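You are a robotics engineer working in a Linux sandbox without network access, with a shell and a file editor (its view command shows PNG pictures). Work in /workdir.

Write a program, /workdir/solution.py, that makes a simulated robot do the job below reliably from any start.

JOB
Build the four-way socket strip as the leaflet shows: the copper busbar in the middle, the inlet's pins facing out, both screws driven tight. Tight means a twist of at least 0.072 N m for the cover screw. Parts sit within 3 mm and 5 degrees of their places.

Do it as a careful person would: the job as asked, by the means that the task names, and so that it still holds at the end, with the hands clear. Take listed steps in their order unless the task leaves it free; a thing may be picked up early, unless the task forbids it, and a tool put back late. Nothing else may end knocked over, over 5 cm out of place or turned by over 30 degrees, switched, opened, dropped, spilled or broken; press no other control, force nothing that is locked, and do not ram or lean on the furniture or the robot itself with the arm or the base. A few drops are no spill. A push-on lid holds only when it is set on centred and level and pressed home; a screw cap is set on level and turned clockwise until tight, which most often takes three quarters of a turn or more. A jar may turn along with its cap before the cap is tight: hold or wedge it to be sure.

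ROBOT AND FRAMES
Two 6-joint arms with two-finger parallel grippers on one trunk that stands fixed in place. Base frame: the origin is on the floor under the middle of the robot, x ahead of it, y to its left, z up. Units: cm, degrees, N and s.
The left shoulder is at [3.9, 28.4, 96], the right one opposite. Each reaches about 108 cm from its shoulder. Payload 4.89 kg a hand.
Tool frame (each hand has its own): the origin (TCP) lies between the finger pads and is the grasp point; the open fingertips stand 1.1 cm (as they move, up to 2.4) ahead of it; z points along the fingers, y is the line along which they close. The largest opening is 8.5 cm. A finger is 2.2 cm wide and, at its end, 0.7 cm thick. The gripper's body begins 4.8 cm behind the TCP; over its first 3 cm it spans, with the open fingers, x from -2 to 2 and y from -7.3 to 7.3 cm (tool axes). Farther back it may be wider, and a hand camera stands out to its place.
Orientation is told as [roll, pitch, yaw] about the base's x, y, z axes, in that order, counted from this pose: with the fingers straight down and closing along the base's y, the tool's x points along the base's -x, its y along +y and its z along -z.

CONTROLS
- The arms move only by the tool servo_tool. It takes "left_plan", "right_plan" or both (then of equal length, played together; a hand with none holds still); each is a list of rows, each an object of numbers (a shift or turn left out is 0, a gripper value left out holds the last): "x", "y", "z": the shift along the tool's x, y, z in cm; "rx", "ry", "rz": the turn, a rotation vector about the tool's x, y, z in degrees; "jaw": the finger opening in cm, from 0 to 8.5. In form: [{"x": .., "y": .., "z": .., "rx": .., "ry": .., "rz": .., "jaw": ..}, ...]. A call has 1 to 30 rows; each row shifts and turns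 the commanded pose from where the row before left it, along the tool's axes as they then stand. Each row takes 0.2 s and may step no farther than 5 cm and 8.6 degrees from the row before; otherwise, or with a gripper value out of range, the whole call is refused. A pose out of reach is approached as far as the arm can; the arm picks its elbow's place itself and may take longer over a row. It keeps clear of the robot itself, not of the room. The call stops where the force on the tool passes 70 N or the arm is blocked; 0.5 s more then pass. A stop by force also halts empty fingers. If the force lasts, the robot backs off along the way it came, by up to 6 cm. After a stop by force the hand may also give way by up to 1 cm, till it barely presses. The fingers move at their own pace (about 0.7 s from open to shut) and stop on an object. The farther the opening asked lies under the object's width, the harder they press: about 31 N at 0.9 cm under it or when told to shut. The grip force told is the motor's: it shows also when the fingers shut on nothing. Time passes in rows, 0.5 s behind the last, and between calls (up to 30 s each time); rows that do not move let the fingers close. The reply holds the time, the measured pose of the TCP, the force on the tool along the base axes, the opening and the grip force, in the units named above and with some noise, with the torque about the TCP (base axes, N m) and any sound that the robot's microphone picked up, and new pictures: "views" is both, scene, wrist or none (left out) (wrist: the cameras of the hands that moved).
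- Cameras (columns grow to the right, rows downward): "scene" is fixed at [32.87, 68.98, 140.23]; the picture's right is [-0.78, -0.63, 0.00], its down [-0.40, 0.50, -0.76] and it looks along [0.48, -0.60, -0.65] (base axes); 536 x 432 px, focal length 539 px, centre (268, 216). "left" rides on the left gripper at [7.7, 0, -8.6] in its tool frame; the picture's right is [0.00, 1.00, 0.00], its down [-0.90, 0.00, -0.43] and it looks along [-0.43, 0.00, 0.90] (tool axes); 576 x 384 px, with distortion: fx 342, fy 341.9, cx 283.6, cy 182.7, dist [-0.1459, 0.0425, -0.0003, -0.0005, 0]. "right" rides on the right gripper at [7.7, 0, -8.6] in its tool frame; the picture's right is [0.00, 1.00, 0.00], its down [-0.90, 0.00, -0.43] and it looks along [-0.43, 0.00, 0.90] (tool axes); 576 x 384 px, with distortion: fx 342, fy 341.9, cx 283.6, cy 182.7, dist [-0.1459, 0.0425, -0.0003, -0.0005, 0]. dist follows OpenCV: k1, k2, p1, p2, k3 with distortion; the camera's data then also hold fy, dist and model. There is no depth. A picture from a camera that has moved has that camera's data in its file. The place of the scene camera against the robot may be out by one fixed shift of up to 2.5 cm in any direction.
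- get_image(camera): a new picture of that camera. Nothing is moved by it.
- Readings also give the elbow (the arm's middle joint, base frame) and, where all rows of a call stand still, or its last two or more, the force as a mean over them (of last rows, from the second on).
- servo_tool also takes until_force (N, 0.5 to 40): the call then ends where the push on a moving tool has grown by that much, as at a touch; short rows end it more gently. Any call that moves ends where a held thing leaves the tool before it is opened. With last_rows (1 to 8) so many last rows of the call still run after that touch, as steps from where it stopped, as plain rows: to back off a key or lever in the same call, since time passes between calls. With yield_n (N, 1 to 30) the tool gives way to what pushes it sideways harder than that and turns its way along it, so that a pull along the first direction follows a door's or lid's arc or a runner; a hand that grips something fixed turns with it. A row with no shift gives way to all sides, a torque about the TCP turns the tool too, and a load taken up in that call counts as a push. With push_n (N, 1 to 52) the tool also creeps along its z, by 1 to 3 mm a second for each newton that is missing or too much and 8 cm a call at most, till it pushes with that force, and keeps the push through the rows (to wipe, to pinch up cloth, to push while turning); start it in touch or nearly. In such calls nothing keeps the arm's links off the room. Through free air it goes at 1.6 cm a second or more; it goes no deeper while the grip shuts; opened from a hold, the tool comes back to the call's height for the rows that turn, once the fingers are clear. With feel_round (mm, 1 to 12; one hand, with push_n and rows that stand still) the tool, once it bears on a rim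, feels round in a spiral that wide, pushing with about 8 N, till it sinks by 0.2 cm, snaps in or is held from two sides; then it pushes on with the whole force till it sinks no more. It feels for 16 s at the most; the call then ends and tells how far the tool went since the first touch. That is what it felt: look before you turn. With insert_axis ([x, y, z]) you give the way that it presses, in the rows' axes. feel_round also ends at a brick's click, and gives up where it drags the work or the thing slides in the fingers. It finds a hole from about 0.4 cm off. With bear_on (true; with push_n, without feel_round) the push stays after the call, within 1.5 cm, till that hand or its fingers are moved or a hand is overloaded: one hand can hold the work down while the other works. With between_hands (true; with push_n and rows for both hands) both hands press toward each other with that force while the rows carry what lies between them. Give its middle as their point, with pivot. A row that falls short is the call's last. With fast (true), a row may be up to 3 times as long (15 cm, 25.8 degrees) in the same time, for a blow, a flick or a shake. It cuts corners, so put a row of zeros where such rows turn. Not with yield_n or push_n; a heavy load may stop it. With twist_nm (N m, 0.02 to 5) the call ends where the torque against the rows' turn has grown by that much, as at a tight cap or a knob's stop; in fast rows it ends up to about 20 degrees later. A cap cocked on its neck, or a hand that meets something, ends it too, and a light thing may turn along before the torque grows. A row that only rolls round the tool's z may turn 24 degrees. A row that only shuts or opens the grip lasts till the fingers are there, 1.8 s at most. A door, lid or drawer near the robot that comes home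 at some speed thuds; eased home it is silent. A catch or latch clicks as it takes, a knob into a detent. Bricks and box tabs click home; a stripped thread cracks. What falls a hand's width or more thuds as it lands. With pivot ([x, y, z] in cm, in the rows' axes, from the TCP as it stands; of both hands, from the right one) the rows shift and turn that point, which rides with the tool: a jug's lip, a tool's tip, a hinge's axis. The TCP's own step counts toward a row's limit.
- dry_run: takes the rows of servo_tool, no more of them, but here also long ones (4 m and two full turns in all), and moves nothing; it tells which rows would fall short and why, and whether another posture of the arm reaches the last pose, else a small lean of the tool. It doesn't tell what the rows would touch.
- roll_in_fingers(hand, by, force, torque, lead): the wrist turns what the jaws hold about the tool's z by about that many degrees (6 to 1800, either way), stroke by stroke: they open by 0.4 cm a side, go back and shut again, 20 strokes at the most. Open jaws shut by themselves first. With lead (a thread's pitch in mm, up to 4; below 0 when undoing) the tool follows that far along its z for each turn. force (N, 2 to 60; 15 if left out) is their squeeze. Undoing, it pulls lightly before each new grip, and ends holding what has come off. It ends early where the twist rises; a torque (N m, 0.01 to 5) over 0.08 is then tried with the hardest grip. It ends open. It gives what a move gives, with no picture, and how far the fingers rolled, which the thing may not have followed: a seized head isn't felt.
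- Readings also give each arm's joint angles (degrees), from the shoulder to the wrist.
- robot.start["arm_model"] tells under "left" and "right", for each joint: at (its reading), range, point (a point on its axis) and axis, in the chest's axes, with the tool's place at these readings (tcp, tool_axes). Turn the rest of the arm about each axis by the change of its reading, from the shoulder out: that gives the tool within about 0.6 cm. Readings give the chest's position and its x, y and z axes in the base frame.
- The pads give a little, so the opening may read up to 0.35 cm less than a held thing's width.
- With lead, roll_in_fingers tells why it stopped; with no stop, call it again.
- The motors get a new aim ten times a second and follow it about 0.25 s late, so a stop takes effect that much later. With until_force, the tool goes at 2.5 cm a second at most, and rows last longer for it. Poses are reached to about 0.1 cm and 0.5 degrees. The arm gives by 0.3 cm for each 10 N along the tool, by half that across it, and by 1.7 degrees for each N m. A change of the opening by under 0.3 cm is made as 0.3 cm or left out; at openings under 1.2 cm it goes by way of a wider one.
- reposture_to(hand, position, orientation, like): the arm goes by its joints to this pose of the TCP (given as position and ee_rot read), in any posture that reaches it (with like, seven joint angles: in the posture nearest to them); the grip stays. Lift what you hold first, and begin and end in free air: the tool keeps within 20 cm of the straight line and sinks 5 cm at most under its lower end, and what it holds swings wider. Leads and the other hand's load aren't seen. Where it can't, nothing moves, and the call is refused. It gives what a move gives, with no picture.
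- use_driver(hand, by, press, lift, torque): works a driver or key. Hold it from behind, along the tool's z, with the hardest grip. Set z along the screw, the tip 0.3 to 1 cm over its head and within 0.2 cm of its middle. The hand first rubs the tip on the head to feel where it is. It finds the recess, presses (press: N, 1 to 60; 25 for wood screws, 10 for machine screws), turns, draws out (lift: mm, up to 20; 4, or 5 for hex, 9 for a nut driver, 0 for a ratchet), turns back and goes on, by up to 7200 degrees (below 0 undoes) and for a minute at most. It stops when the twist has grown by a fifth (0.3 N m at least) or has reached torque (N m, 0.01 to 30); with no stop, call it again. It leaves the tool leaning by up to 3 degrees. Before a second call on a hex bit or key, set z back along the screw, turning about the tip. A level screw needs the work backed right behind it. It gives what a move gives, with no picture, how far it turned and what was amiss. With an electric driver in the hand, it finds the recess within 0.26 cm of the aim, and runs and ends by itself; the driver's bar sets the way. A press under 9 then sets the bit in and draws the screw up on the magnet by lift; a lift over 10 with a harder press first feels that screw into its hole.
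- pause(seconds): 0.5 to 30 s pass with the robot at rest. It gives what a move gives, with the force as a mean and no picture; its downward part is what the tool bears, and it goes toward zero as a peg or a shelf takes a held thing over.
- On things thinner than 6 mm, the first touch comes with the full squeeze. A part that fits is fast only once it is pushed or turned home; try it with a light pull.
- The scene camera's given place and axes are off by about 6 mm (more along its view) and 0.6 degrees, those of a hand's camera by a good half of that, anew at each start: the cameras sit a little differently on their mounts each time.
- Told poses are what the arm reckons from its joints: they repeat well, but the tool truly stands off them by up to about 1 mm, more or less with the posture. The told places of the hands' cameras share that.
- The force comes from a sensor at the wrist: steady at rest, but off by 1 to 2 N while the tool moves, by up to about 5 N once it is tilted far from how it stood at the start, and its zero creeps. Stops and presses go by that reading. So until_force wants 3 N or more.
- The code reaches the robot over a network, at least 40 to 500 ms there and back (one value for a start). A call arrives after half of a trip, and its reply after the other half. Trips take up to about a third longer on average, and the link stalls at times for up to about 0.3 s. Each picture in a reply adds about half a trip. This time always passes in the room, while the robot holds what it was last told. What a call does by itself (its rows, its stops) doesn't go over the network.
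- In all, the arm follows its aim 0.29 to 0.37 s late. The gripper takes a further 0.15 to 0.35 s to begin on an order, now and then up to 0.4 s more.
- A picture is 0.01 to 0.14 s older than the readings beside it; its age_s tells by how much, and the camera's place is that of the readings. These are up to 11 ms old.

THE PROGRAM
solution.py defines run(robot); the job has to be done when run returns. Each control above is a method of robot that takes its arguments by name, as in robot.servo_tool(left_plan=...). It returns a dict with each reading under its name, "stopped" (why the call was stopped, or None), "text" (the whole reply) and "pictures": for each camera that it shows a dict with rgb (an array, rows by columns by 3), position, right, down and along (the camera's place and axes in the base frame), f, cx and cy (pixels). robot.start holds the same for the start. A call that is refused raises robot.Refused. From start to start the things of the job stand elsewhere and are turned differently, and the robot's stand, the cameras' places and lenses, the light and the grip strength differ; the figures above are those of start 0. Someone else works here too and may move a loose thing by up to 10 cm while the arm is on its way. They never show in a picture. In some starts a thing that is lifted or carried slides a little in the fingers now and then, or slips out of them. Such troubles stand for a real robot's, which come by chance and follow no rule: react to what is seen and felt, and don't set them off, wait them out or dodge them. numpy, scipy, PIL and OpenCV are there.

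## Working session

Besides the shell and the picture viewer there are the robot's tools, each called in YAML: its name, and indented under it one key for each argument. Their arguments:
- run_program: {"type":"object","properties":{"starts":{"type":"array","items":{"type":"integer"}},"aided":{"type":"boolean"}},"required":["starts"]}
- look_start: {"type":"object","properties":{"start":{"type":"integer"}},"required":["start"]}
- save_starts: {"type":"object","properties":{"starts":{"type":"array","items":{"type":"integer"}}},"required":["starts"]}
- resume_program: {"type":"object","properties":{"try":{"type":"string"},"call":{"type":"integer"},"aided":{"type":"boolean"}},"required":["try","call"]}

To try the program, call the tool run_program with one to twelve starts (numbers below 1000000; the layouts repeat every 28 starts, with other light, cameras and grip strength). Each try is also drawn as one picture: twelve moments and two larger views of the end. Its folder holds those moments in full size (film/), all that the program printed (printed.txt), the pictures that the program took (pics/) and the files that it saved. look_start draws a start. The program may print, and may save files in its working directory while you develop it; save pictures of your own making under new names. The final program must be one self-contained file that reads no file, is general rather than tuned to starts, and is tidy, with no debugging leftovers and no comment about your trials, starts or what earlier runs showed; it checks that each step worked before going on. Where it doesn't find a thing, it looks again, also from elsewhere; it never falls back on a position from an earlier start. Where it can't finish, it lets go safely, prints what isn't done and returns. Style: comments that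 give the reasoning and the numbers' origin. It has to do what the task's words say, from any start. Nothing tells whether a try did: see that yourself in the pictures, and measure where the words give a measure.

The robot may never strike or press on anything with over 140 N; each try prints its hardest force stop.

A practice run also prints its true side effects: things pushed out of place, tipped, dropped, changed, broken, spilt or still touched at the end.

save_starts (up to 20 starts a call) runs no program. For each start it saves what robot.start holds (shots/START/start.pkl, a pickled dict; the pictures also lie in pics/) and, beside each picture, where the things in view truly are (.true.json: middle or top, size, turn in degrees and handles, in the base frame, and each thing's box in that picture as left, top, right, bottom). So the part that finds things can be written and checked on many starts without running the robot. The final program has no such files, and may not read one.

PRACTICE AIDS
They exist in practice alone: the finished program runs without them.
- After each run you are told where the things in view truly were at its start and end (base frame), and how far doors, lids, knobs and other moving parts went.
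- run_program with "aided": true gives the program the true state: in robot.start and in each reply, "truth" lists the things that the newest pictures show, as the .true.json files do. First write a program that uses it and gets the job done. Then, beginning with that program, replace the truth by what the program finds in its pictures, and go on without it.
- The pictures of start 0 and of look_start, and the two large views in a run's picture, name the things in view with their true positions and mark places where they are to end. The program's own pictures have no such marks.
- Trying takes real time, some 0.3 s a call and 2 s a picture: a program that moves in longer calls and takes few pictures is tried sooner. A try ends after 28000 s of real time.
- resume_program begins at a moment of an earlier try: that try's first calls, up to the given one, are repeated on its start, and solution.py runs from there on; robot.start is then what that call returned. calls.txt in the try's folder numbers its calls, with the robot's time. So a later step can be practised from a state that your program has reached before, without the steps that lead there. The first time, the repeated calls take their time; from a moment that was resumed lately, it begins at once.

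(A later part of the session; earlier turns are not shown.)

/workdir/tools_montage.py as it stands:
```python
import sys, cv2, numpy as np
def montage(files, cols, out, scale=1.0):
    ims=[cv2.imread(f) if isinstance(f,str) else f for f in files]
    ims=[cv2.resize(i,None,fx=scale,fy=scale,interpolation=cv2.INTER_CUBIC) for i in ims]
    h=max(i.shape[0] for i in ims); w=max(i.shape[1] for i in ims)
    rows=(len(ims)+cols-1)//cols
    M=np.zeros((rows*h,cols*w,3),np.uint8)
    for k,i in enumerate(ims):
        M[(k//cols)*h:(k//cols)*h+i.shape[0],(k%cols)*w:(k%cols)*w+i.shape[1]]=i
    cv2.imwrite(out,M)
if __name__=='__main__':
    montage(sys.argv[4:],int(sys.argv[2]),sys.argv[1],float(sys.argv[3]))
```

View /workdir/tmp/m.png

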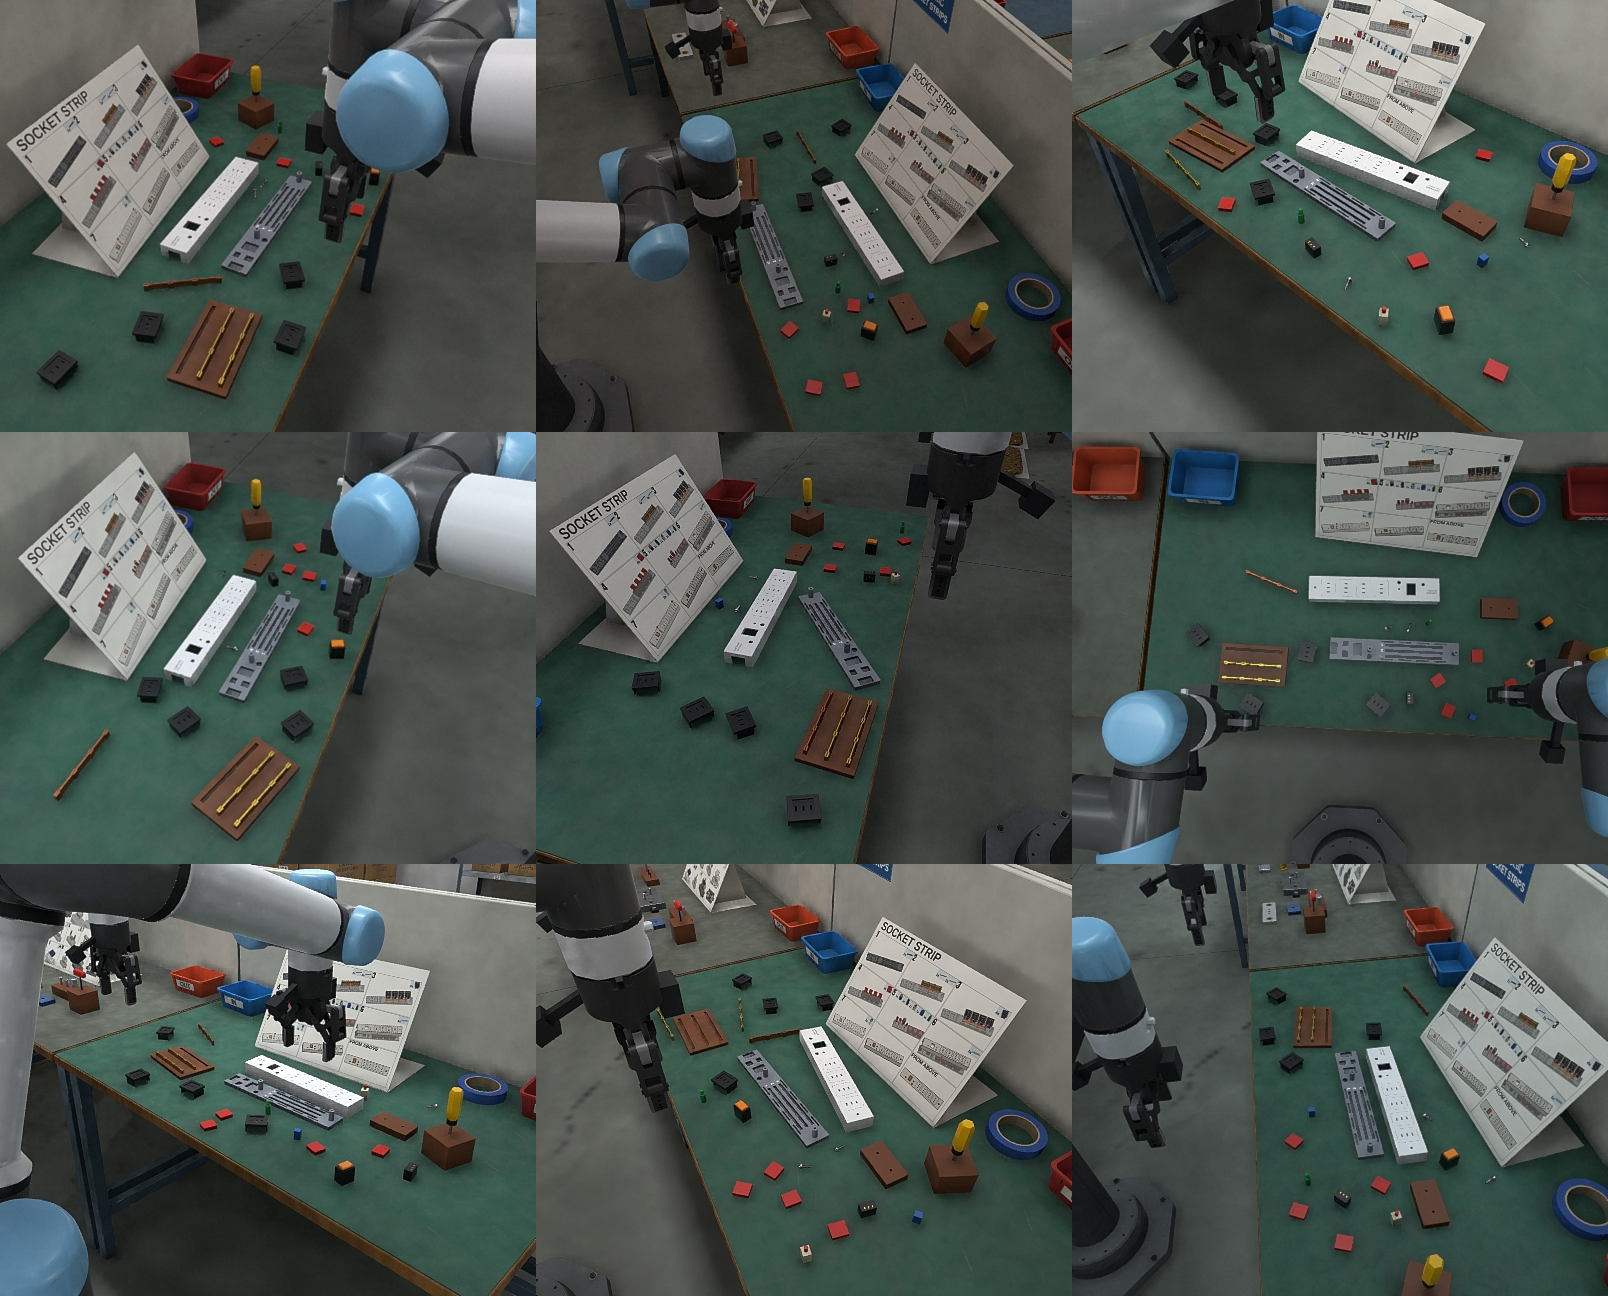

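View /workdir/tmp/m2.png

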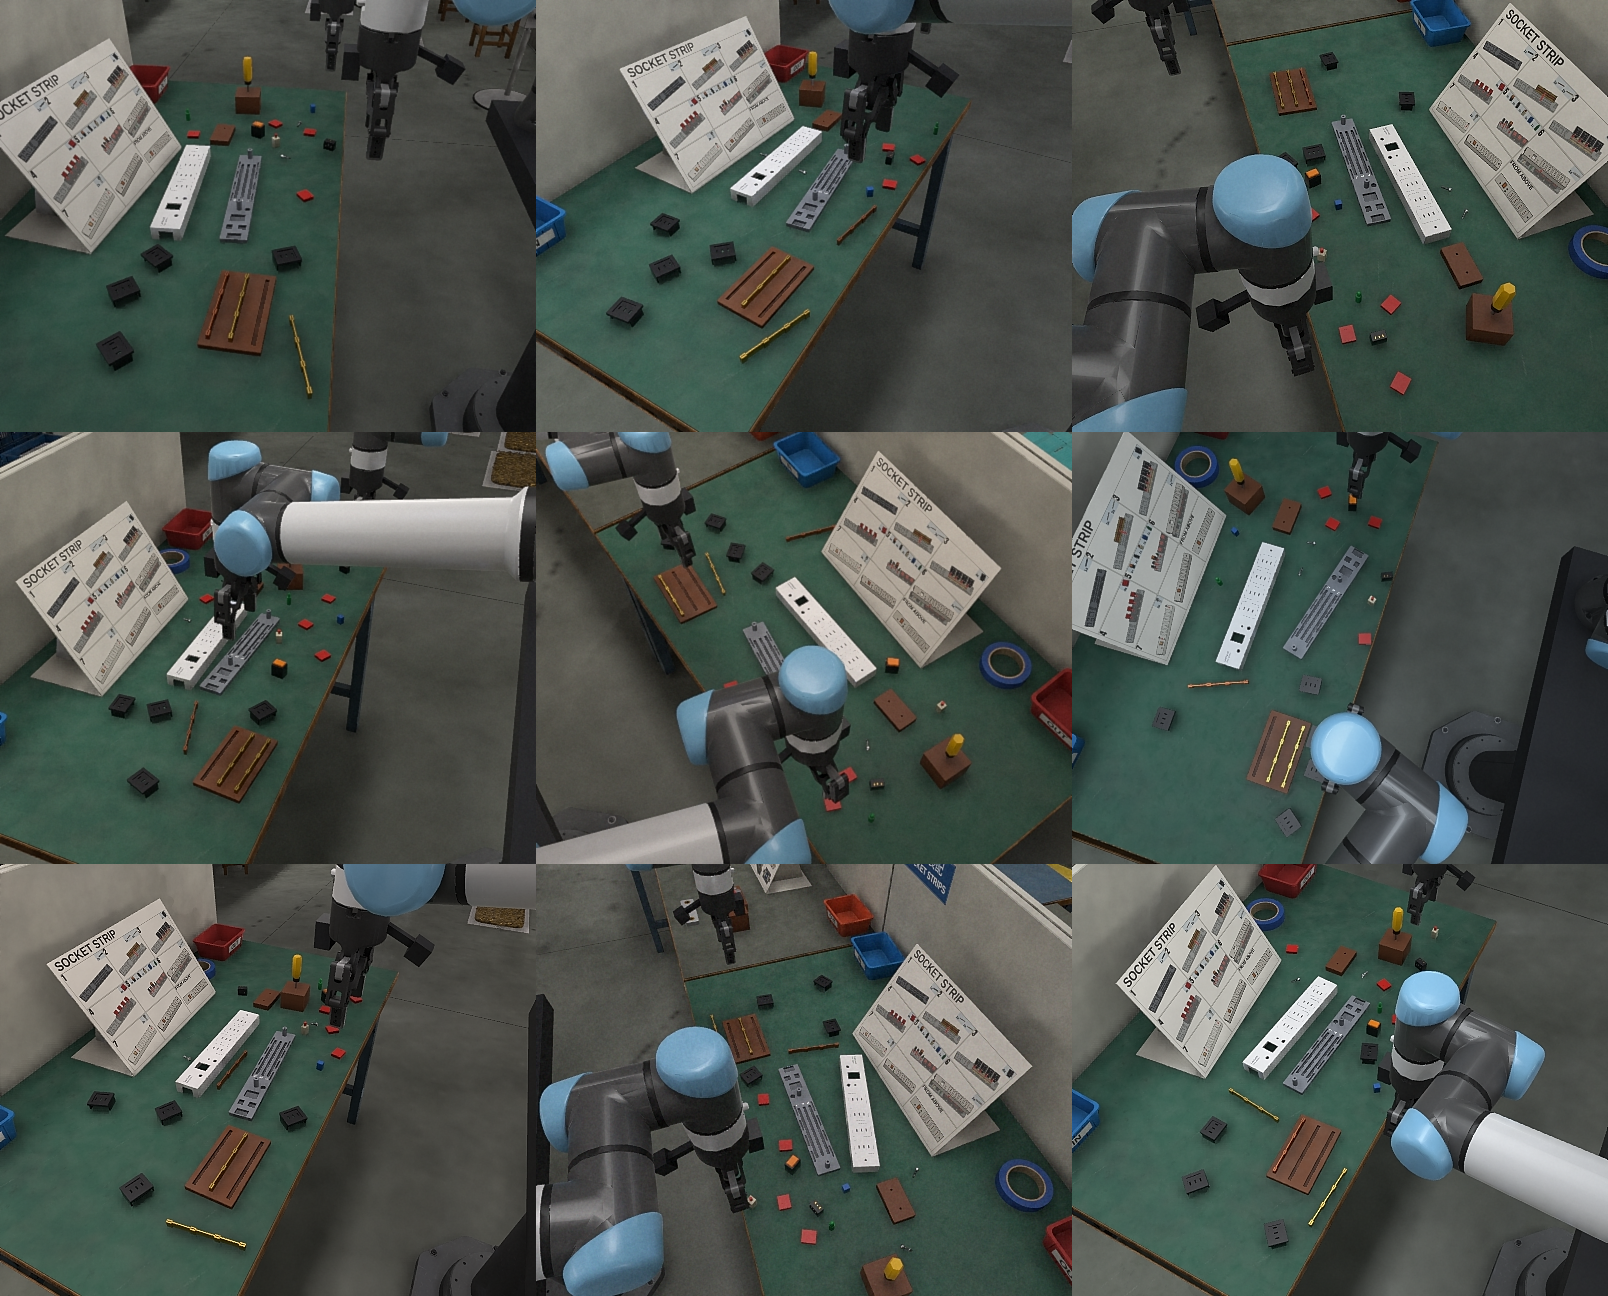

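```bash
mkdir -p /workdir/dev; cd /workdir; cat > dev/x_common.py <<'E'
import numpy as np, math, cv2, pickle, time
from scipy.spatial.transform import Rotation as Rot
R0=np.diag([-1.,1.,-1.])
def rpy(r,p,y): return Rot.from_euler('xyz',[r,p,y],degrees=True).as_matrix()@R0
class H:
    def __init__(s,robot,name):
        s.robot=robot; s.name=name; s.upd(robot.start); s.sync(); s.log=[]
    def upd(s,r):
        s.r=r; s.p=np.array(r[s.name+'_position'],float); s.R=rpy(*r[s.name+'_ee_rot'])
    def sync(s): s.cp=s.p.copy(); s.cR=s.R.copy()
    def rows(s,p,R,step=4.5,turn=8.0):
        p=np.array(p,float); d=p-s.cp; rv=Rot.from_matrix(s.cR.T@R).as_rotvec(degrees=True)
        n=max(1,math.ceil(np.linalg.norm(d)/step),math.ceil(np.linalg.norm(rv)/turn))
        out=[]; Rc=s.cR
        for i in range(n):
            l=Rc.T@d/n; out.append(dict(x=l[0],y=l[1],z=l[2],rx=rv[0]/n,ry=rv[1]/n,rz=rv[2]/n))
            Rc=Rc@Rot.from_rotvec(rv/n,degrees=True).as_matrix()
        s.cp=p; s.cR=R
        return [{k:float(v) for k,v in o.items()} for o in out]
    def go(s,p=None,R=None,jaw=None,step=4.5,turn=8.0,**kw):
        rows=s.rows(s.cp if p is None else p,s.cR if R is None else R,step,turn)
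        if jaw is not None: rows[0]['jaw']=jaw
        while rows:
            k=dict(kw)
            if len(rows)>30: k.pop('views',None)
            r=s.robot.servo_tool(**{s.name+'_plan':rows[:30]},**k); rows=rows[30:]
            s.upd(r)
            if r['stopped']: print('STOP',r['stopped']); s.sync(); break
        return r
    def shot(s,tag):
        r=s.robot.get_image(camera=s.name); pic=r['pictures'][s.name]
        pickle.dump(dict(pic=pic,p=s.p,R=s.R,r={k:v for k,v in r.items() if k!='pictures'},last={k:v for k,v in s.r.items() if k!='pictures'}),open(f'{tag}.pkl','wb'))
        cv2.imwrite(f'{tag}.png',pic['rgb'][:,:,::-1].copy())
        return r
    def look(s,target,dist,yaw=0,pitch=0,**kw):
        R=rpy(0,pitch,yaw); along=R@np.array([-.43,0,.903]); cam=np.array(target)-along*dist
        return s.go(cam-R@np.array([7.7,0,-8.6]),R,**kw)
E
cat > dev/x1.py <<'E'
def run(robot):
    import os; print(os.getcwd(), os.listdir('.'))
    L=H(robot,'left'); Rr=H(robot,'right')
    Rr.go([55,-45,105])
    t0=time.time()
    r=L.look([106,4,87],36,0,-30); print(r['text']); print(L.cp,L.p)
    r=L.shot('leaf'); print(r['text'], r.keys())
    for i,y in enumerate([14,4,-6]):
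        for j,(x,z) in enumerate([(109,93),(105,87),(102,81)]):
            L.look([x,y,z],21,0,-30); L.shot(f'leaf_{i}_{j}'); print(L.cp,L.p,L.r['left_ee_rot'])
    L.go([75,10,100],rpy(0,0,0))
    for i,y in enumerate([18,7,-5]):
        L.look([77,y,75],21,0,0); L.shot(f'base_{i}')
    print(time.time()-t0)
E
cat dev/x_common.py dev/x1.py > solution.py
```

```text
(no output)
```

run_program:
  starts: [0]
  aided: true

```text
start 0: the program ran to its end; ended at 35 s after 28 calls; force stops 0; side effects: none; picture: runs/004_start0/film.png
truly, at the start (base frame, cm): strip base middle [76.9, 6.6, 75.7], turned -95.0 degrees; brass busbar middle [64.5, 37.6, 75.2], turned -92.0 degrees; copper busbar middle [85.8, 28.8, 74.8], turned 176.0 degrees; brass busbar middle [68.1, 37.6, 75.2], turned -92.0 degrees; socket insert middle [80.8, 46.0, 75.1], turned 136.0 degrees; safety shutter middle [67.9, -41.9, 74.5], turned -32.0 degrees; socket insert middle [84.9, 36.0, 75.1], turned 180.0 degrees; safety shutter middle [62.6, 7.9, 74.5], turned -84.0 degrees; socket insert middle [68.8, 16.4, 75.1], turned 10.0 degrees; safety shutter middle [105.0, -25.4, 74.5], turned -93.0 degrees; socket insert middle [94.5, 35.2, 75.1], turned -29.0 degrees; safety shutter middle [76.5, -22.0, 74.5], turned -64.0 degrees; power inlet middle [69.5, -35.9, 75.2], turned -32.0 degrees; overload cutout middle [81.6, -24.0, 75.8], turned 178.0 degrees; surge block middle [62.7, -6.9, 75.1], turned 127.0 degrees; rocker unit middle [61.2, -27.6, 75.9], turned -62.0 degrees
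truly, at the end (base frame, cm): strip base middle [76.9, 6.6, 75.7], turned -95.0 degrees; brass busbar middle [64.5, 37.6, 75.2], turned -92.0 degrees; copper busbar middle [85.8, 28.8, 74.8], turned 176.0 degrees; brass busbar middle [68.1, 37.6, 75.2], turned -92.0 degrees; socket insert middle [80.8, 46.0, 75.1], turned 136.0 degrees; safety shutter middle [67.9, -41.9, 74.5], turned -32.0 degrees; socket insert middle [84.9, 36.0, 75.1], turned 180.0 degrees; safety shutter middle [62.6, 7.9, 74.5], turned -84.0 degrees; socket insert middle [68.8, 16.4, 75.1], turned 10.0 degrees; safety shutter middle [105.0, -25.4, 74.5], turned -93.0 degrees; socket insert middle [94.5, 35.2, 75.1], turned -29.0 degrees; safety shutter middle [76.5, -22.0, 74.5], turned -64.0 degrees; power inlet middle [69.5, -35.9, 75.2], turned -32.0 degrees; surge block middle [62.7, -6.9, 75.1], turned 127.0 degrees; rocker unit middle [61.2, -27.6, 75.9], turned -62.0 degrees; pilot lens middle [68.6, -17.5, 75.8], turned 27.0 degrees
/workdir/runs/004_start0 ['.link', 'solution.py', 'printed.txt', 'pics']
time_s: 4.9
left_position: [87.22, 4.0, 103.81]
left_ee_rot: [0.1, -29.8, 0.0]
left_force: [-1.4, 0.7, 0.1]
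left_moment: [-0.05, -0.18, -0.05]
left_grip_width: 8.52
left_grip_force: 0.0
left_joint angles: [19.0, 45.4, 0.0, 53.1, 126.9, 99.4, 16.7]
left_elbow: [34.4, 31.48, 125.8]
right_position: [54.98, -45.01, 105.04]
right_ee_rot: [0.0, 0.0, 0.0]
right_force: [0.8, -1.1, 0.2]
right_moment: [0.14, 0.13, 0.01]
right_grip_width: 8.52
right_grip_force: 0.0
right_joint angles: [-19.3, -1.2, 0.0, 104.8, 103.7, 90.0, -19.3]
right_elbow: [5.4, -41.09, 138.49]
left joints allow a turn about the tool's z of: [190.0, -150.0]
chest position: [-0.01, -0.01, 96.0]
chest axes: [[1.0, -0.0001, 0.0001], [0.0001, 1.0, 0.0001], [-0.0001, -0.0001, 1.0]]
[ 87.30832236   4.         103.81493535] [ 87.22   4.   103.81]
taken dict_keys(['stopped', 'text', 'taken', 'truth', 'pictures'])
[102.66668621  14.         101.30962126] [102.04  13.73 101.3 ] [0.0, -30.0, 0.0]
[98.66668621 14.         95.30962126] [98.   13.75 95.42] [0.0, -30.1, 0.0]
[95.66668621 14.         89.30962126] [95.03 13.74 89.39] [0.0, -30.0, 0.0]
[102.66668621   4.         101.30962126] [100.14   6.3   98.29] [0.0, -30.4, 0.0]
[98.66668621  4.         95.30962126] [96.18  6.41 92.3 ] [0.0, -30.5, 0.1]
[95.66668621  4.         89.30962126] [93.25  6.27 86.25] [0.0, -30.5, 0.0]
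[102.66668621  -6.         101.30962126] [97.79 -0.47 94.39] [0.0, -30.4, 0.0]
[98.66668621 -6.         95.30962126] [93.88 -0.49 88.48] [-0.1, -30.6, 0.0]
[95.66668621 -6.         89.30962126] [90.93 -0.49 82.51] [-0.1, -30.6, 0.1]
24.887360095977783
```

```bash
cd /workdir/runs/004_start0; ls; cat calls.txt | head -40; python3 ../../tools_montage.py ../../tmp/m.png 1 2.8 leaf.png;  python3 ../../tools_montage.py ../../tmp/m2.png 3 1.0 leaf_?_?.png
```

```text
base_0.pkl
base_0.png
base_1.pkl
base_1.png
base_2.pkl
base_2.png
calls.txt
film
film.png
leaf.pkl
leaf.png
leaf_0_0.pkl
leaf_0_0.png
leaf_0_1.pkl
leaf_0_1.png
leaf_0_2.pkl
leaf_0_2.png
leaf_1_0.pkl
leaf_1_0.png
leaf_1_1.pkl
leaf_1_1.png
leaf_1_2.pkl
leaf_1_2.png
leaf_2_0.pkl
leaf_2_0.png
leaf_2_1.pkl
leaf_2_1.png
leaf_2_2.pkl
leaf_2_2.png
pics
printed.txt
solution.py
1 2.1 s servo_tool
2 4.9 s servo_tool
3 5.2 s get_image
4 7.8 s servo_tool
5 8.1 s get_image
6 9.8 s servo_tool
7 10.2 s get_image
8 12.0 s servo_tool
9 12.3 s get_image
10 14.6 s servo_tool
11 14.9 s get_image
12 16.6 s servo_tool
13 17.0 s get_image
14 18.6 s servo_tool
15 19.0 s get_image
16 20.9 s servo_tool
17 21.3 s get_image
18 23.1 s servo_tool
19 23.4 s get_image
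20 25.1 s servo_tool
21 25.4 s get_image
22 28.0 s servo_tool
23 29.9 s servo_tool
24 30.2 s get_image
25 32.2 s servo_tool
26 32.6 s get_image
27 34.4 s servo_tool
28 34.8 s get_image
```

View /workdir/tmp/m.png

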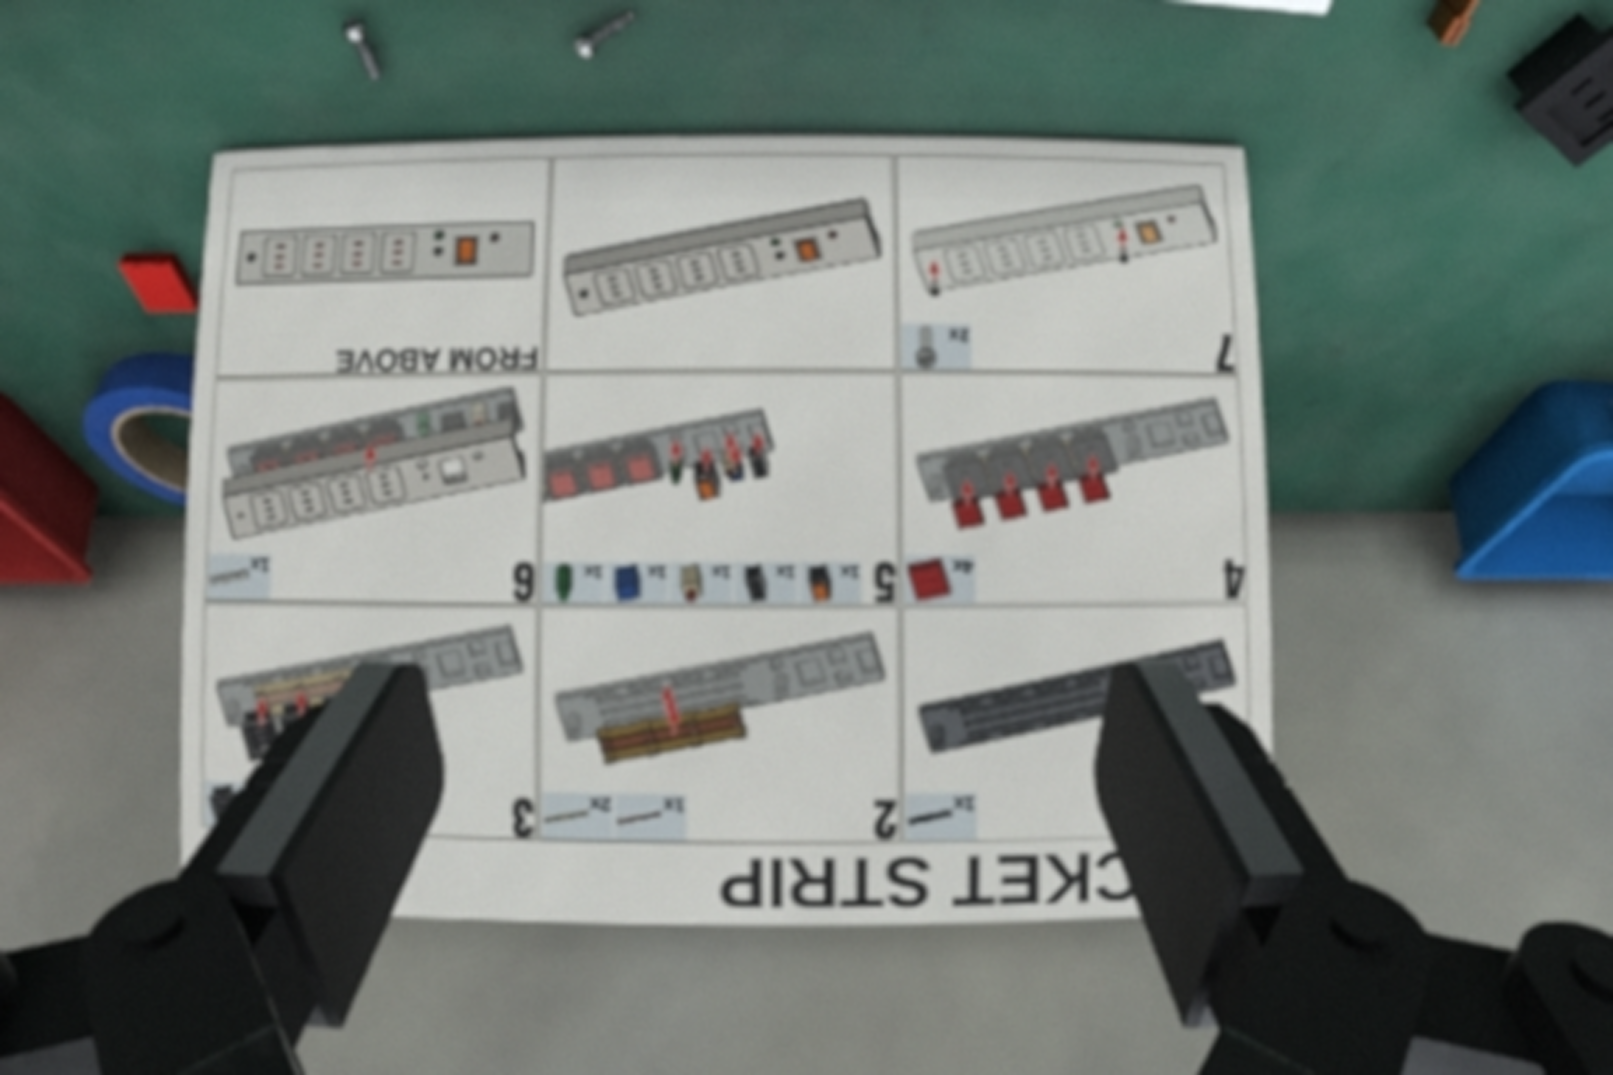

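View /workdir/tmp/m2.png

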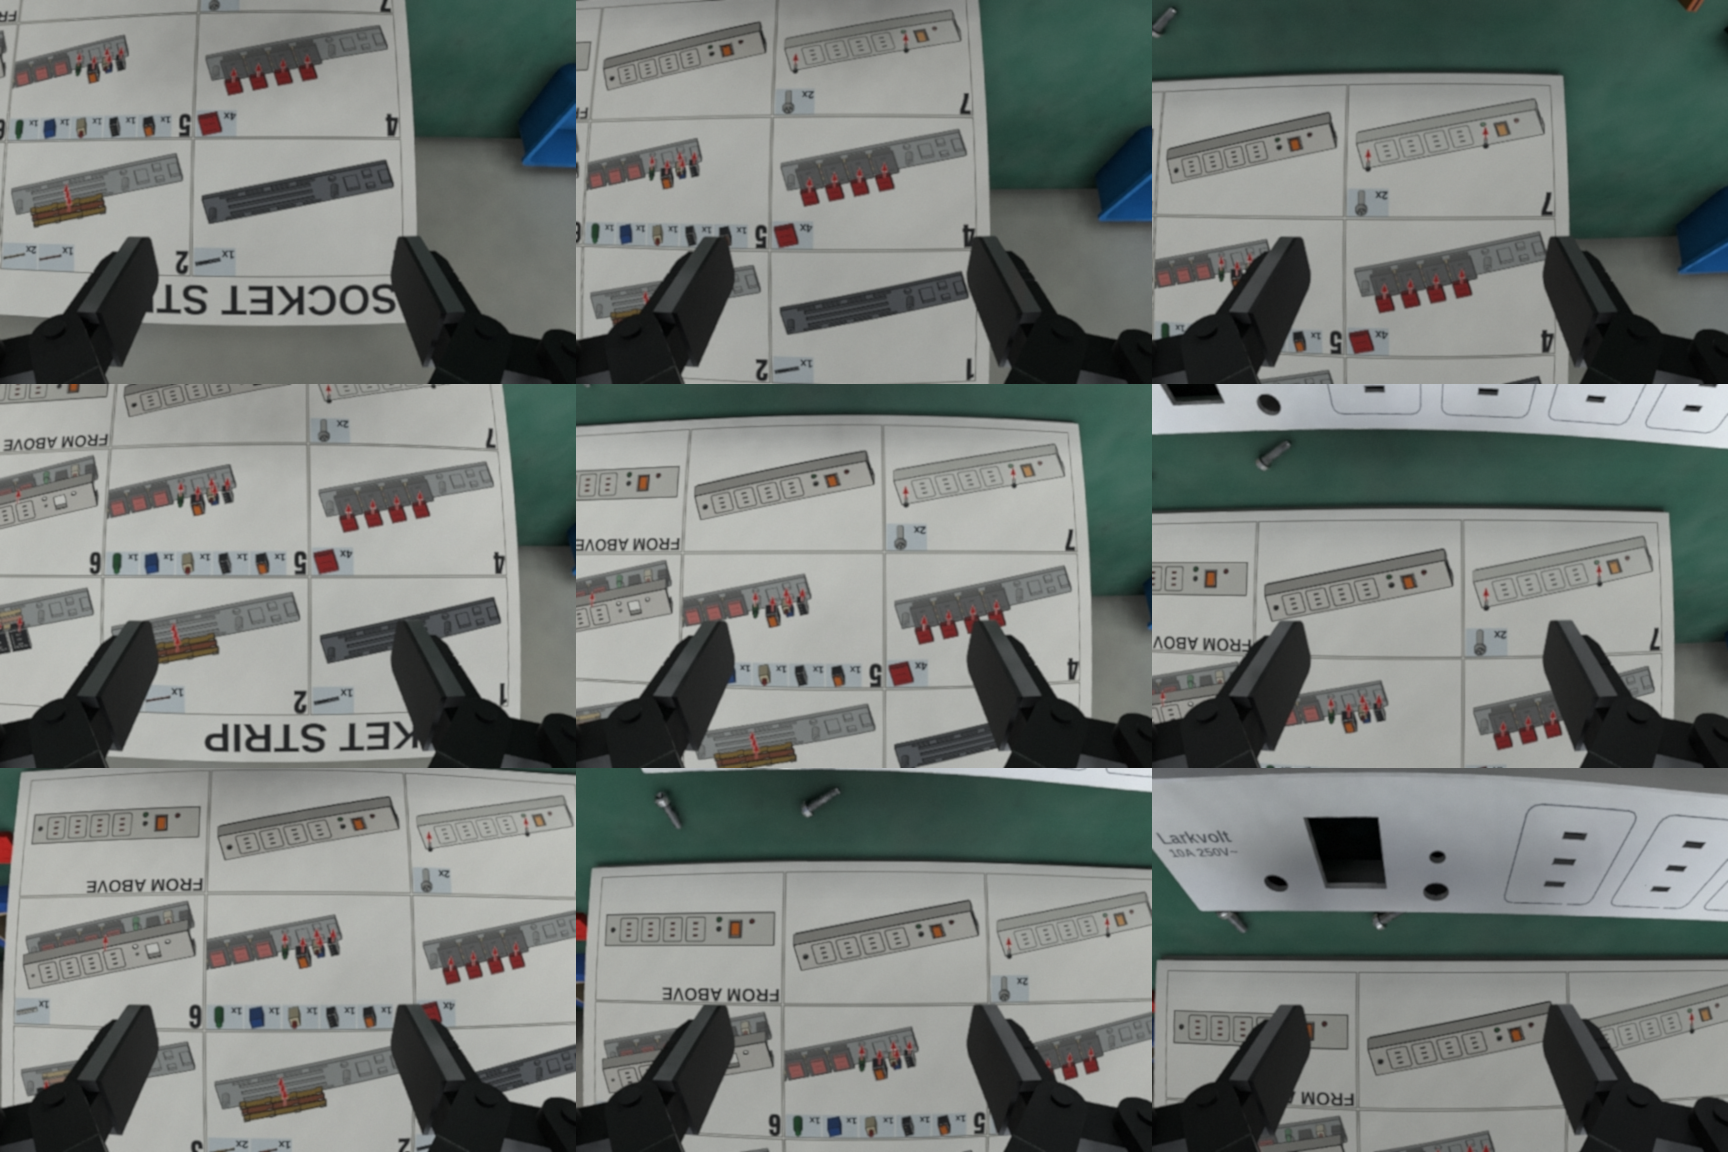

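```bash
cd /workdir/runs/004_start0; python3 ../../tools_montage.py ../../tmp/m.png 2 1.5 base_?.png; python3 - <<'E'
import pickle,json
d=pickle.load(open('base_0.pkl','rb')); print(d['r']['truth']); print({k:v for k,v in d['pic'].items() if k!='rgb'}); print(d['last']['text'])
d=pickle.load(open('leaf.pkl','rb')); print(d['r']['truth'])
d=pickle.load(open('leaf_1_0.pkl','rb')); print(d['last']['text'],d['last']['stopped'])
E
```

```text
[{'name': 'strip base', 'centre': [76.9, 6.6, 75.7], 'size': [32.0, 5.4, 3.4], 'yaw': -95.0, 'tilt': 0, 'foot_top_z': [74.0, 77.4]}, {'name': 'brass busbar', 'centre': [64.5, 37.6, 75.2], 'size': [14.2, 0.6, 1.6], 'yaw': -92.0, 'tilt': 0, 'foot_top_z': [74.4, 76.0]}, {'name': 'copper busbar', 'centre': [85.8, 28.8, 74.8], 'size': [14.2, 0.6, 1.6], 'yaw': 176.0, 'tilt': 0, 'foot_top_z': [74.0, 75.6]}, {'name': 'brass busbar', 'centre': [68.1, 37.6, 75.2], 'size': [14.2, 0.6, 1.6], 'yaw': -92.0, 'tilt': 0, 'foot_top_z': [74.4, 76.0]}, {'name': 'socket insert', 'centre': [80.8, 46.0, 75.1], 'size': [4.0, 4.7, 2.3], 'yaw': 136.0, 'tilt': 0, 'foot_top_z': [74.0, 76.3]}, {'name': 'safety shutter', 'centre': [67.9, -41.9, 74.5], 'size': [2.6, 3.0, 1.0], 'yaw': -32.0, 'tilt': 0, 'foot_top_z': [74.0, 75.0]}, {'name': 'socket insert', 'centre': [84.9, 36.0, 75.1], 'size': [4.0, 4.7, 2.3], 'yaw': 180.0, 'tilt': 0, 'foot_top_z': [74.0, 76.3]}, {'name': 'safety shutter', 'centre': [62.6, 7.9, 74.5], 'size': [2.6, 3.0, 1.0], 'yaw': -84.0, 'tilt': 0, 'foot_top_z': [74.0, 75.0]}, {'name': 'socket insert', 'centre': [68.8, 16.4, 75.1], 'size': [4.0, 4.7, 2.3], 'yaw': 10.0, 'tilt': 0, 'foot_top_z': [74.0, 76.3]}, {'name': 'safety shutter', 'centre': [105.0, -25.4, 74.5], 'size': [2.6, 3.0, 1.0], 'yaw': -93.0, 'tilt': 0, 'foot_top_z': [74.0, 75.0]}, {'name':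 'socket insert', 'centre': [94.5, 35.2, 75.1], 'size': [4.0, 4.7, 2.3], 'yaw': -29.0, 'tilt': 0, 'foot_top_z': [74.0, 76.3]}, {'name': 'safety shutter', 'centre': [76.5, -22.0, 74.5], 'size': [2.6, 3.0, 1.0], 'yaw': -64.0, 'tilt': 0, 'foot_top_z': [74.0, 75.0]}, {'name': 'power inlet', 'centre': [69.5, -35.9, 75.2], 'size': [1.6, 2.8, 2.4], 'yaw': -32.0, 'tilt': 0, 'foot_top_z': [74.0, 76.4]}, {'name': 'overload cutout', 'centre': [81.6, -24.0, 75.8], 'size': [1.4, 1.6, 3.7], 'yaw': 178.0, 'tilt': 0, 'foot_top_z': [74.0, 77.7]}, {'name': 'surge block', 'centre': [62.7, -6.9, 75.1], 'size': [1.4, 1.2, 2.2], 'yaw': 127.0, 'tilt': 0, 'foot_top_z': [74.0, 76.2]}, {'name': 'rocker unit', 'centre': [61.2, -27.6, 75.9], 'size': [2.2, 3.0, 3.8], 'yaw': -62.0, 'tilt': 0, 'foot_top_z': [74.0, 77.8]}]
{'position': array([63.17, 23.62, 86.74]), 'right': array([ 0.0044,  1.    , -0.0034]), 'down': array([ 0.898 , -0.0025,  0.4401]), 'along': array([ 0.4401, -0.005 , -0.898 ]), 'f': 342.0, 'cx': 283.6, 'cy': 182.7, 'fy': 341.9, 'dist': array([-0.1459,  0.0425, -0.0003, -0.0005,  0.    ]), 'model': 'radial', 'age_s': 0.042}
time_s: 29.9
left_position: [71.01, 23.54, 78.19]
left_ee_rot: [-0.4, -0.6, -0.2]
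left_force: [0.6, -0.6, 0.5]
left_moment: [0.11, 0.08, 0.01]
left_grip_width: 8.52
left_grip_force: 0.1
left_joint angles: [4.3, 39.5, 0.0, 93.0, 133.1, 89.7, 4.0]
left_elbow: [32.91, 39.29, 128.82]
right_position: [55.01, -44.99, 105.03]
right_ee_rot: [0.0, 0.0, 0.0]
right_force: [0.7, -0.4, 0.1]
right_moment: [0.04, 0.08, -0.01]
right_grip_width: 8.52
right_grip_force: 0.1
right_joint angles: [-19.4, -1.2, 0.0, 104.8, 103.7, 90.0, -19.4]
right_elbow: [5.4, -41.09, 138.49]
left joints allow a turn about the tool's z of: [180.0, -170.0]
chest position: [0.0, -0.0, 96.0]
chest axes: [[1.0, 0.0, -0.0001], [0.0, 1.0, 0.0], [0.0001, 0.0, 1.0]]
[{'name': 'strip base', 'centre': [76.9, 6.6, 75.7], 'size': [32.0, 5.4, 3.4], 'yaw': -95.0, 'tilt': 0, 'foot_top_z': [74.0, 77.4]}, {'name': 'brass busbar', 'centre': [64.5, 37.6, 75.2], 'size': [14.2, 0.6, 1.6], 'yaw': -92.0, 'tilt': 0, 'foot_top_z': [74.4, 76.0]}, {'name': 'copper busbar', 'centre': [85.8, 28.8, 74.8], 'size': [14.2, 0.6, 1.6], 'yaw': 176.0, 'tilt': 0, 'foot_top_z': [74.0, 75.6]}, {'name': 'brass busbar', 'centre': [68.1, 37.6, 75.2], 'size': [14.2, 0.6, 1.6], 'yaw': -92.0, 'tilt': 0, 'foot_top_z': [74.4, 76.0]}, {'name': 'socket insert', 'centre': [80.8, 46.0, 75.1], 'size': [4.0, 4.7, 2.3], 'yaw': 136.0, 'tilt': 0, 'foot_top_z': [74.0, 76.3]}, {'name': 'safety shutter', 'centre': [67.9, -41.9, 74.5], 'size': [2.6, 3.0, 1.0], 'yaw': -32.0, 'tilt': 0, 'foot_top_z': [74.0, 75.0]}, {'name': 'socket insert', 'centre': [84.9, 36.0, 75.1], 'size': [4.0, 4.7, 2.3], 'yaw': 180.0, 'tilt': 0, 'foot_top_z': [74.0, 76.3]}, {'name': 'safety shutter', 'centre': [62.6, 7.9, 74.5], 'size': [2.6, 3.0, 1.0], 'yaw': -84.0, 'tilt': 0, 'foot_top_z': [74.0, 75.0]}, {'name': 'socket insert', 'centre': [68.8, 16.4, 75.1], 'size': [4.0, 4.7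, 2.3], 'yaw': 10.0, 'tilt': 0, 'foot_top_z': [74.0, 76.3]}, {'name': 'safety shutter', 'centre': [105.0, -25.4, 74.5], 'size': [2.6, 3.0, 1.0], 'yaw': -93.0, 'tilt': 0, 'foot_top_z': [74.0, 75.0]}, {'name': 'socket insert', 'centre': [94.5, 35.2, 75.1], 'size': [4.0, 4.7, 2.3], 'yaw': -29.0, 'tilt': 0, 'foot_top_z': [74.0, 76.3]}, {'name': 'safety shutter', 'centre': [76.5, -22.0, 74.5], 'size': [2.6, 3.0, 1.0], 'yaw': -64.0, 'tilt': 0, 'foot_top_z': [74.0, 75.0]}, {'name': 'power inlet', 'centre': [69.5, -35.9, 75.2], 'size': [1.6, 2.8, 2.4], 'yaw': -32.0, 'tilt': 0, 'foot_top_z': [74.0, 76.4]}, {'name': 'overload cutout', 'centre': [81.6, -24.0, 75.8], 'size': [1.4, 1.6, 3.7], 'yaw': 178.0, 'tilt': 0, 'foot_top_z': [74.0, 77.7]}, {'name': 'surge block', 'centre': [62.7, -6.9, 75.1], 'size': [1.4, 1.2, 2.2], 'yaw': 127.0, 'tilt': 0, 'foot_top_z': [74.0, 76.2]}, {'name': 'rocker unit', 'centre': [61.2, -27.6, 75.9], 'size': [2.2, 3.0, 3.8], 'yaw': -62.0, 'tilt': 0, 'foot_top_z': [74.0, 77.8]}]
time_s: 14.6
left_position: [100.14, 6.3, 98.29]
left_ee_rot: [0.0, -30.4, 0.0]
left_force: [-0.6, 0.1, 0.6]
left_moment: [0.02, -0.04, 0.0]
left_grip_width: 8.52
left_grip_force: 0.1
left_joint angles: [14.9, 76.2, 0.0, 1.9, 107.6, 97.5, 13.0]
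left_elbow: [45.7, 30.67, 106.08]
left hand out of reach, approached as far as the arm can: row 4 (row 4: joint 3 at its end (1 is at the shoulder); short by 4.4 cm and 0.0 degrees)
right_position: [55.0, -45.01, 105.03]
right_ee_rot: [0.0, 0.0, 0.0]
right_force: [0.9, -0.9, 0.3]
right_moment: [0.13, 0.13, 0.02]
right_grip_width: 8.52
right_grip_force: 0.0
right_joint angles: [-19.4, -1.2, 0.0, 104.8, 103.7, 90.0, -19.4]
right_elbow: [5.4, -41.09, 138.49]
left joints allow a turn about the tool's z of: [180.0, -160.0]
chest position: [0.0, -0.0, 96.0]
chest axes: [[1.0, 0.0, -0.0001], [0.0, 1.0, 0.0], [0.0001, 0.0, 1.0]] None
```

View /workdir/tmp/m.png

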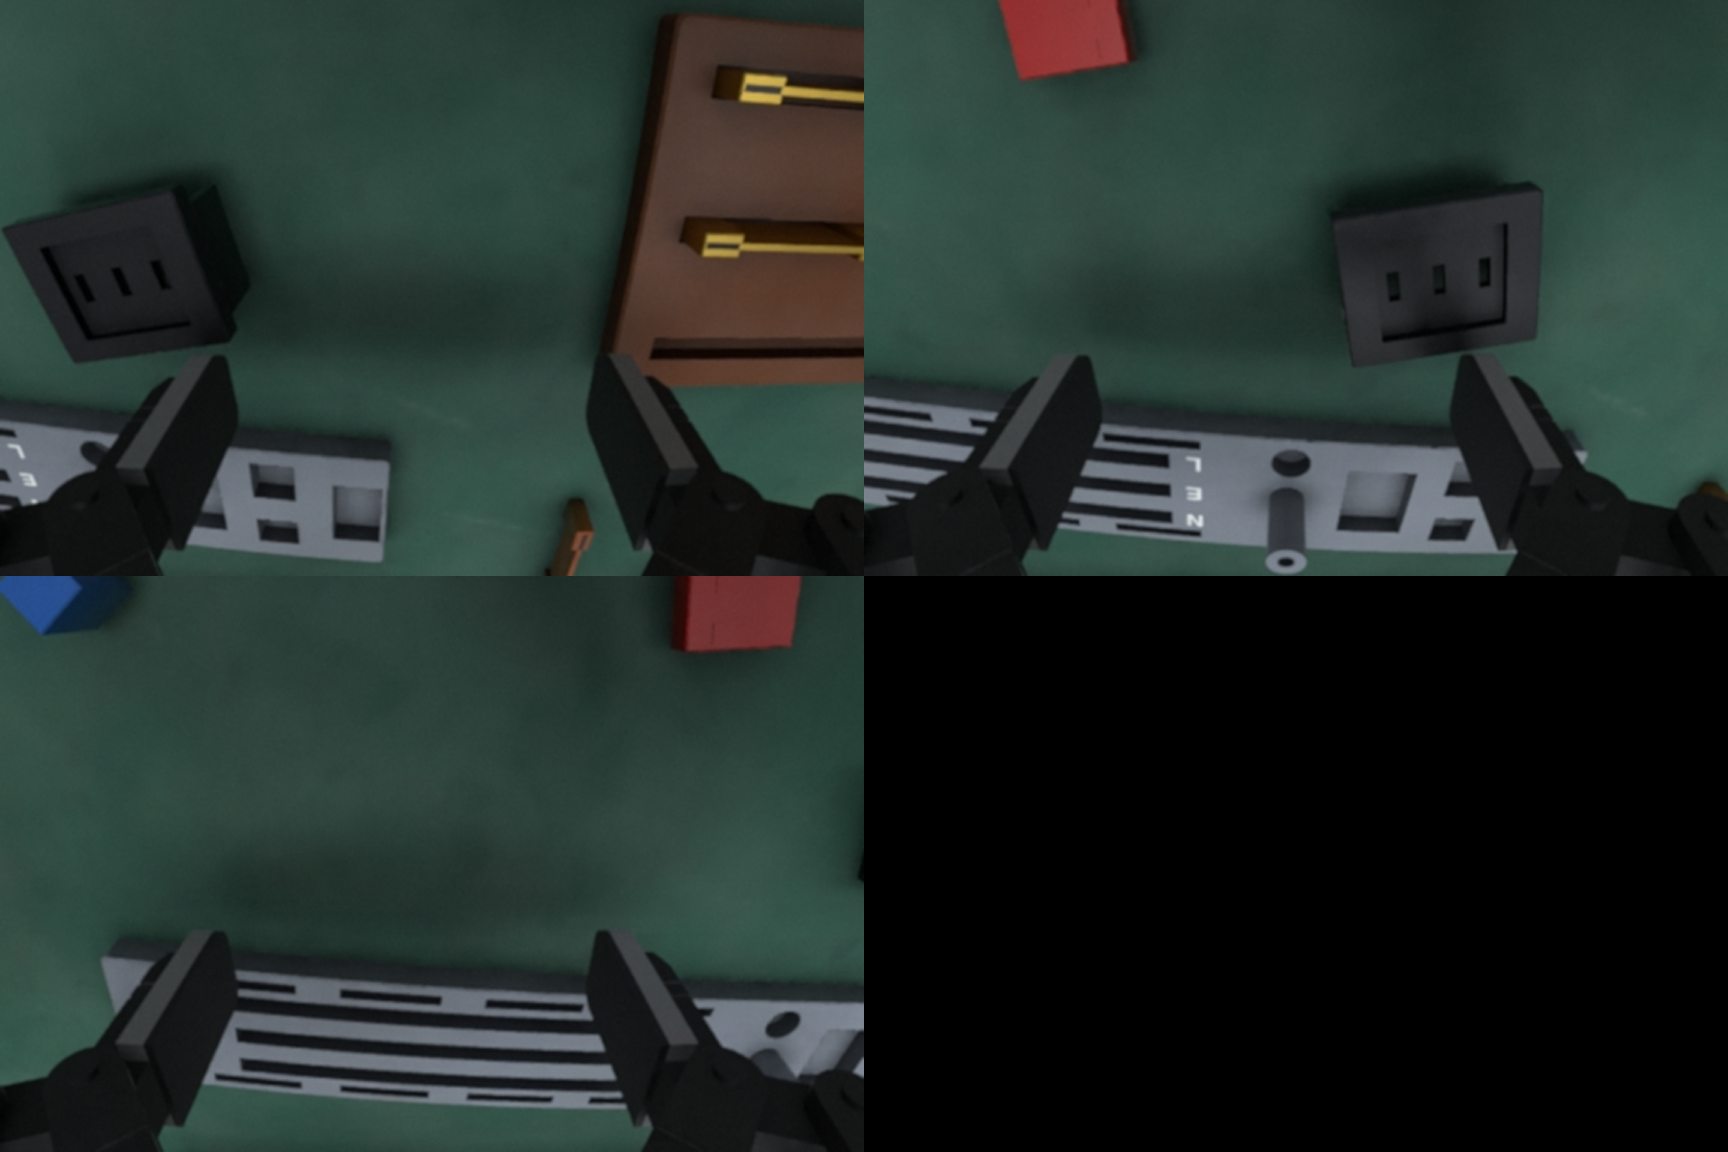

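```bash
cd /workdir; python3 - <<'E'
s=open('dev/x_common.py').read()
s=s.replace("if r['stopped']: print('STOP',r['stopped']); s.sync(); break","if r['stopped'] or 'out of reach' in r['text']: print('STOP',r['stopped'],[l for l in r['text'].split('\\n') if 'reach' in l]); s.sync(); break")
open('dev/x_common.py','w').write(s)
E
cat > dev/x2.py <<'E'
def run(robot):
    L=H(robot,'left'); Rr=H(robot,'right')
    def rep(h,tag):
        print(tag,'err',np.round((h.p-h.cp)*10,2),'rot',np.round(Rot.from_matrix(h.R@h.cR.T).as_rotvec(degrees=True),2),h.r[h.name+'_force'],h.r['time_s'])
    Rr.go([55,-45,105])
    L.go([75,15,90],rpy(0,0,0)); rep(L,'move')
    for i in range(3): L.upd(robot.pause(seconds=0.5)); rep(L,'pause')
    for i in range(3): L.go(); rep(L,'zero')
    for d in [(.02,0,0)]*4+[(-.02,0,0)]*4+[(0,.02,0)]*3+[(0,-.02,0)]*3+[(0,0,-.02)]*3+[(0,0,.02)]*3+[(0,0,-2),(0,0,-2),(0,0,4),(0,3,0),(0,-3,0),(3,0,0),(-3,0,0)]:
        L.go(L.cp+np.array(d)); rep(L,str(d))
    for y in (90,-90,0):
        L.go(None,rpy(0,0,y)); rep(L,f'yaw{y}'); L.go(); rep(L,'zero')
    # base close-ups
    k=0
    for y in [19,9,-4]:
        for yaw in (0,90,-90):
            L.look([76.9+0.087*(y-6.6),y,74.8],20,yaw,0); rep(L,'look'); L.shot(f'base_{k}'); k+=1
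    L.go([70,15,92],rpy(0,0,0))
    # straight down views
    for y in [17,7,-3]:
        L.look([76.9+0.087*(y-6.6),y,74.8],18,0,25); rep(L,'look'); L.shot(f'base_{k}'); k+=1
    L.go([70,15,92],rpy(0,0,0))
    k=0
    for yaw,pitch in ((0,0),(80,0),(-80,0),(10,-35),(100,-35)):
        L.look([68.8,16.4,75.3],18.5 if pitch==0 else 17,yaw,pitch); L.shot(f'ins_{k}'); k+=1
        L.go(L.cp+[0,0,6])
    L.go([70,25,95],rpy(0,0,0))
    k=0
    for yaw,pitch in ((0,0),(86,0),(86,-35)):
        L.look([85.8,28.8,75],19,yaw,pitch); L.shot(f'bus_{k}'); k+=1
        L.go(L.cp+[0,0,6])
    L.go([70,25,95],rpy(0,0,0))
    L.look([68,37.6,75],22,0,20); L.shot('rack')
    L.go([55,45,105],rpy(0,0,0))
    for nm,t,y0 in (('shut',[76.5,-22,74.5],26),('inlet',[69.5,-35.9,75.2],-32),('cut',[81.6,-24,75.8],-2),('surge',[62.7,-6.9,75.1],37),('rock',[61.2,-27.6,75.9],28),('lens',[68.6,-17.5,75.8],0)):
        k=0
        Rr.go([t[0],t[1],93],rpy(0,0,y0))
        for yaw,pitch in ((y0,0),(y0-90,-25),(y0+90,-25),(y0,-25)):
            Rr.look(t,18.5,yaw,pitch); Rr.shot(f'{nm}_{k}'); k+=1
            Rr.go(Rr.cp+[0,0,8])
E
cat dev/x_common.py dev/x2.py > solution.py
```

```text
(no output)
```

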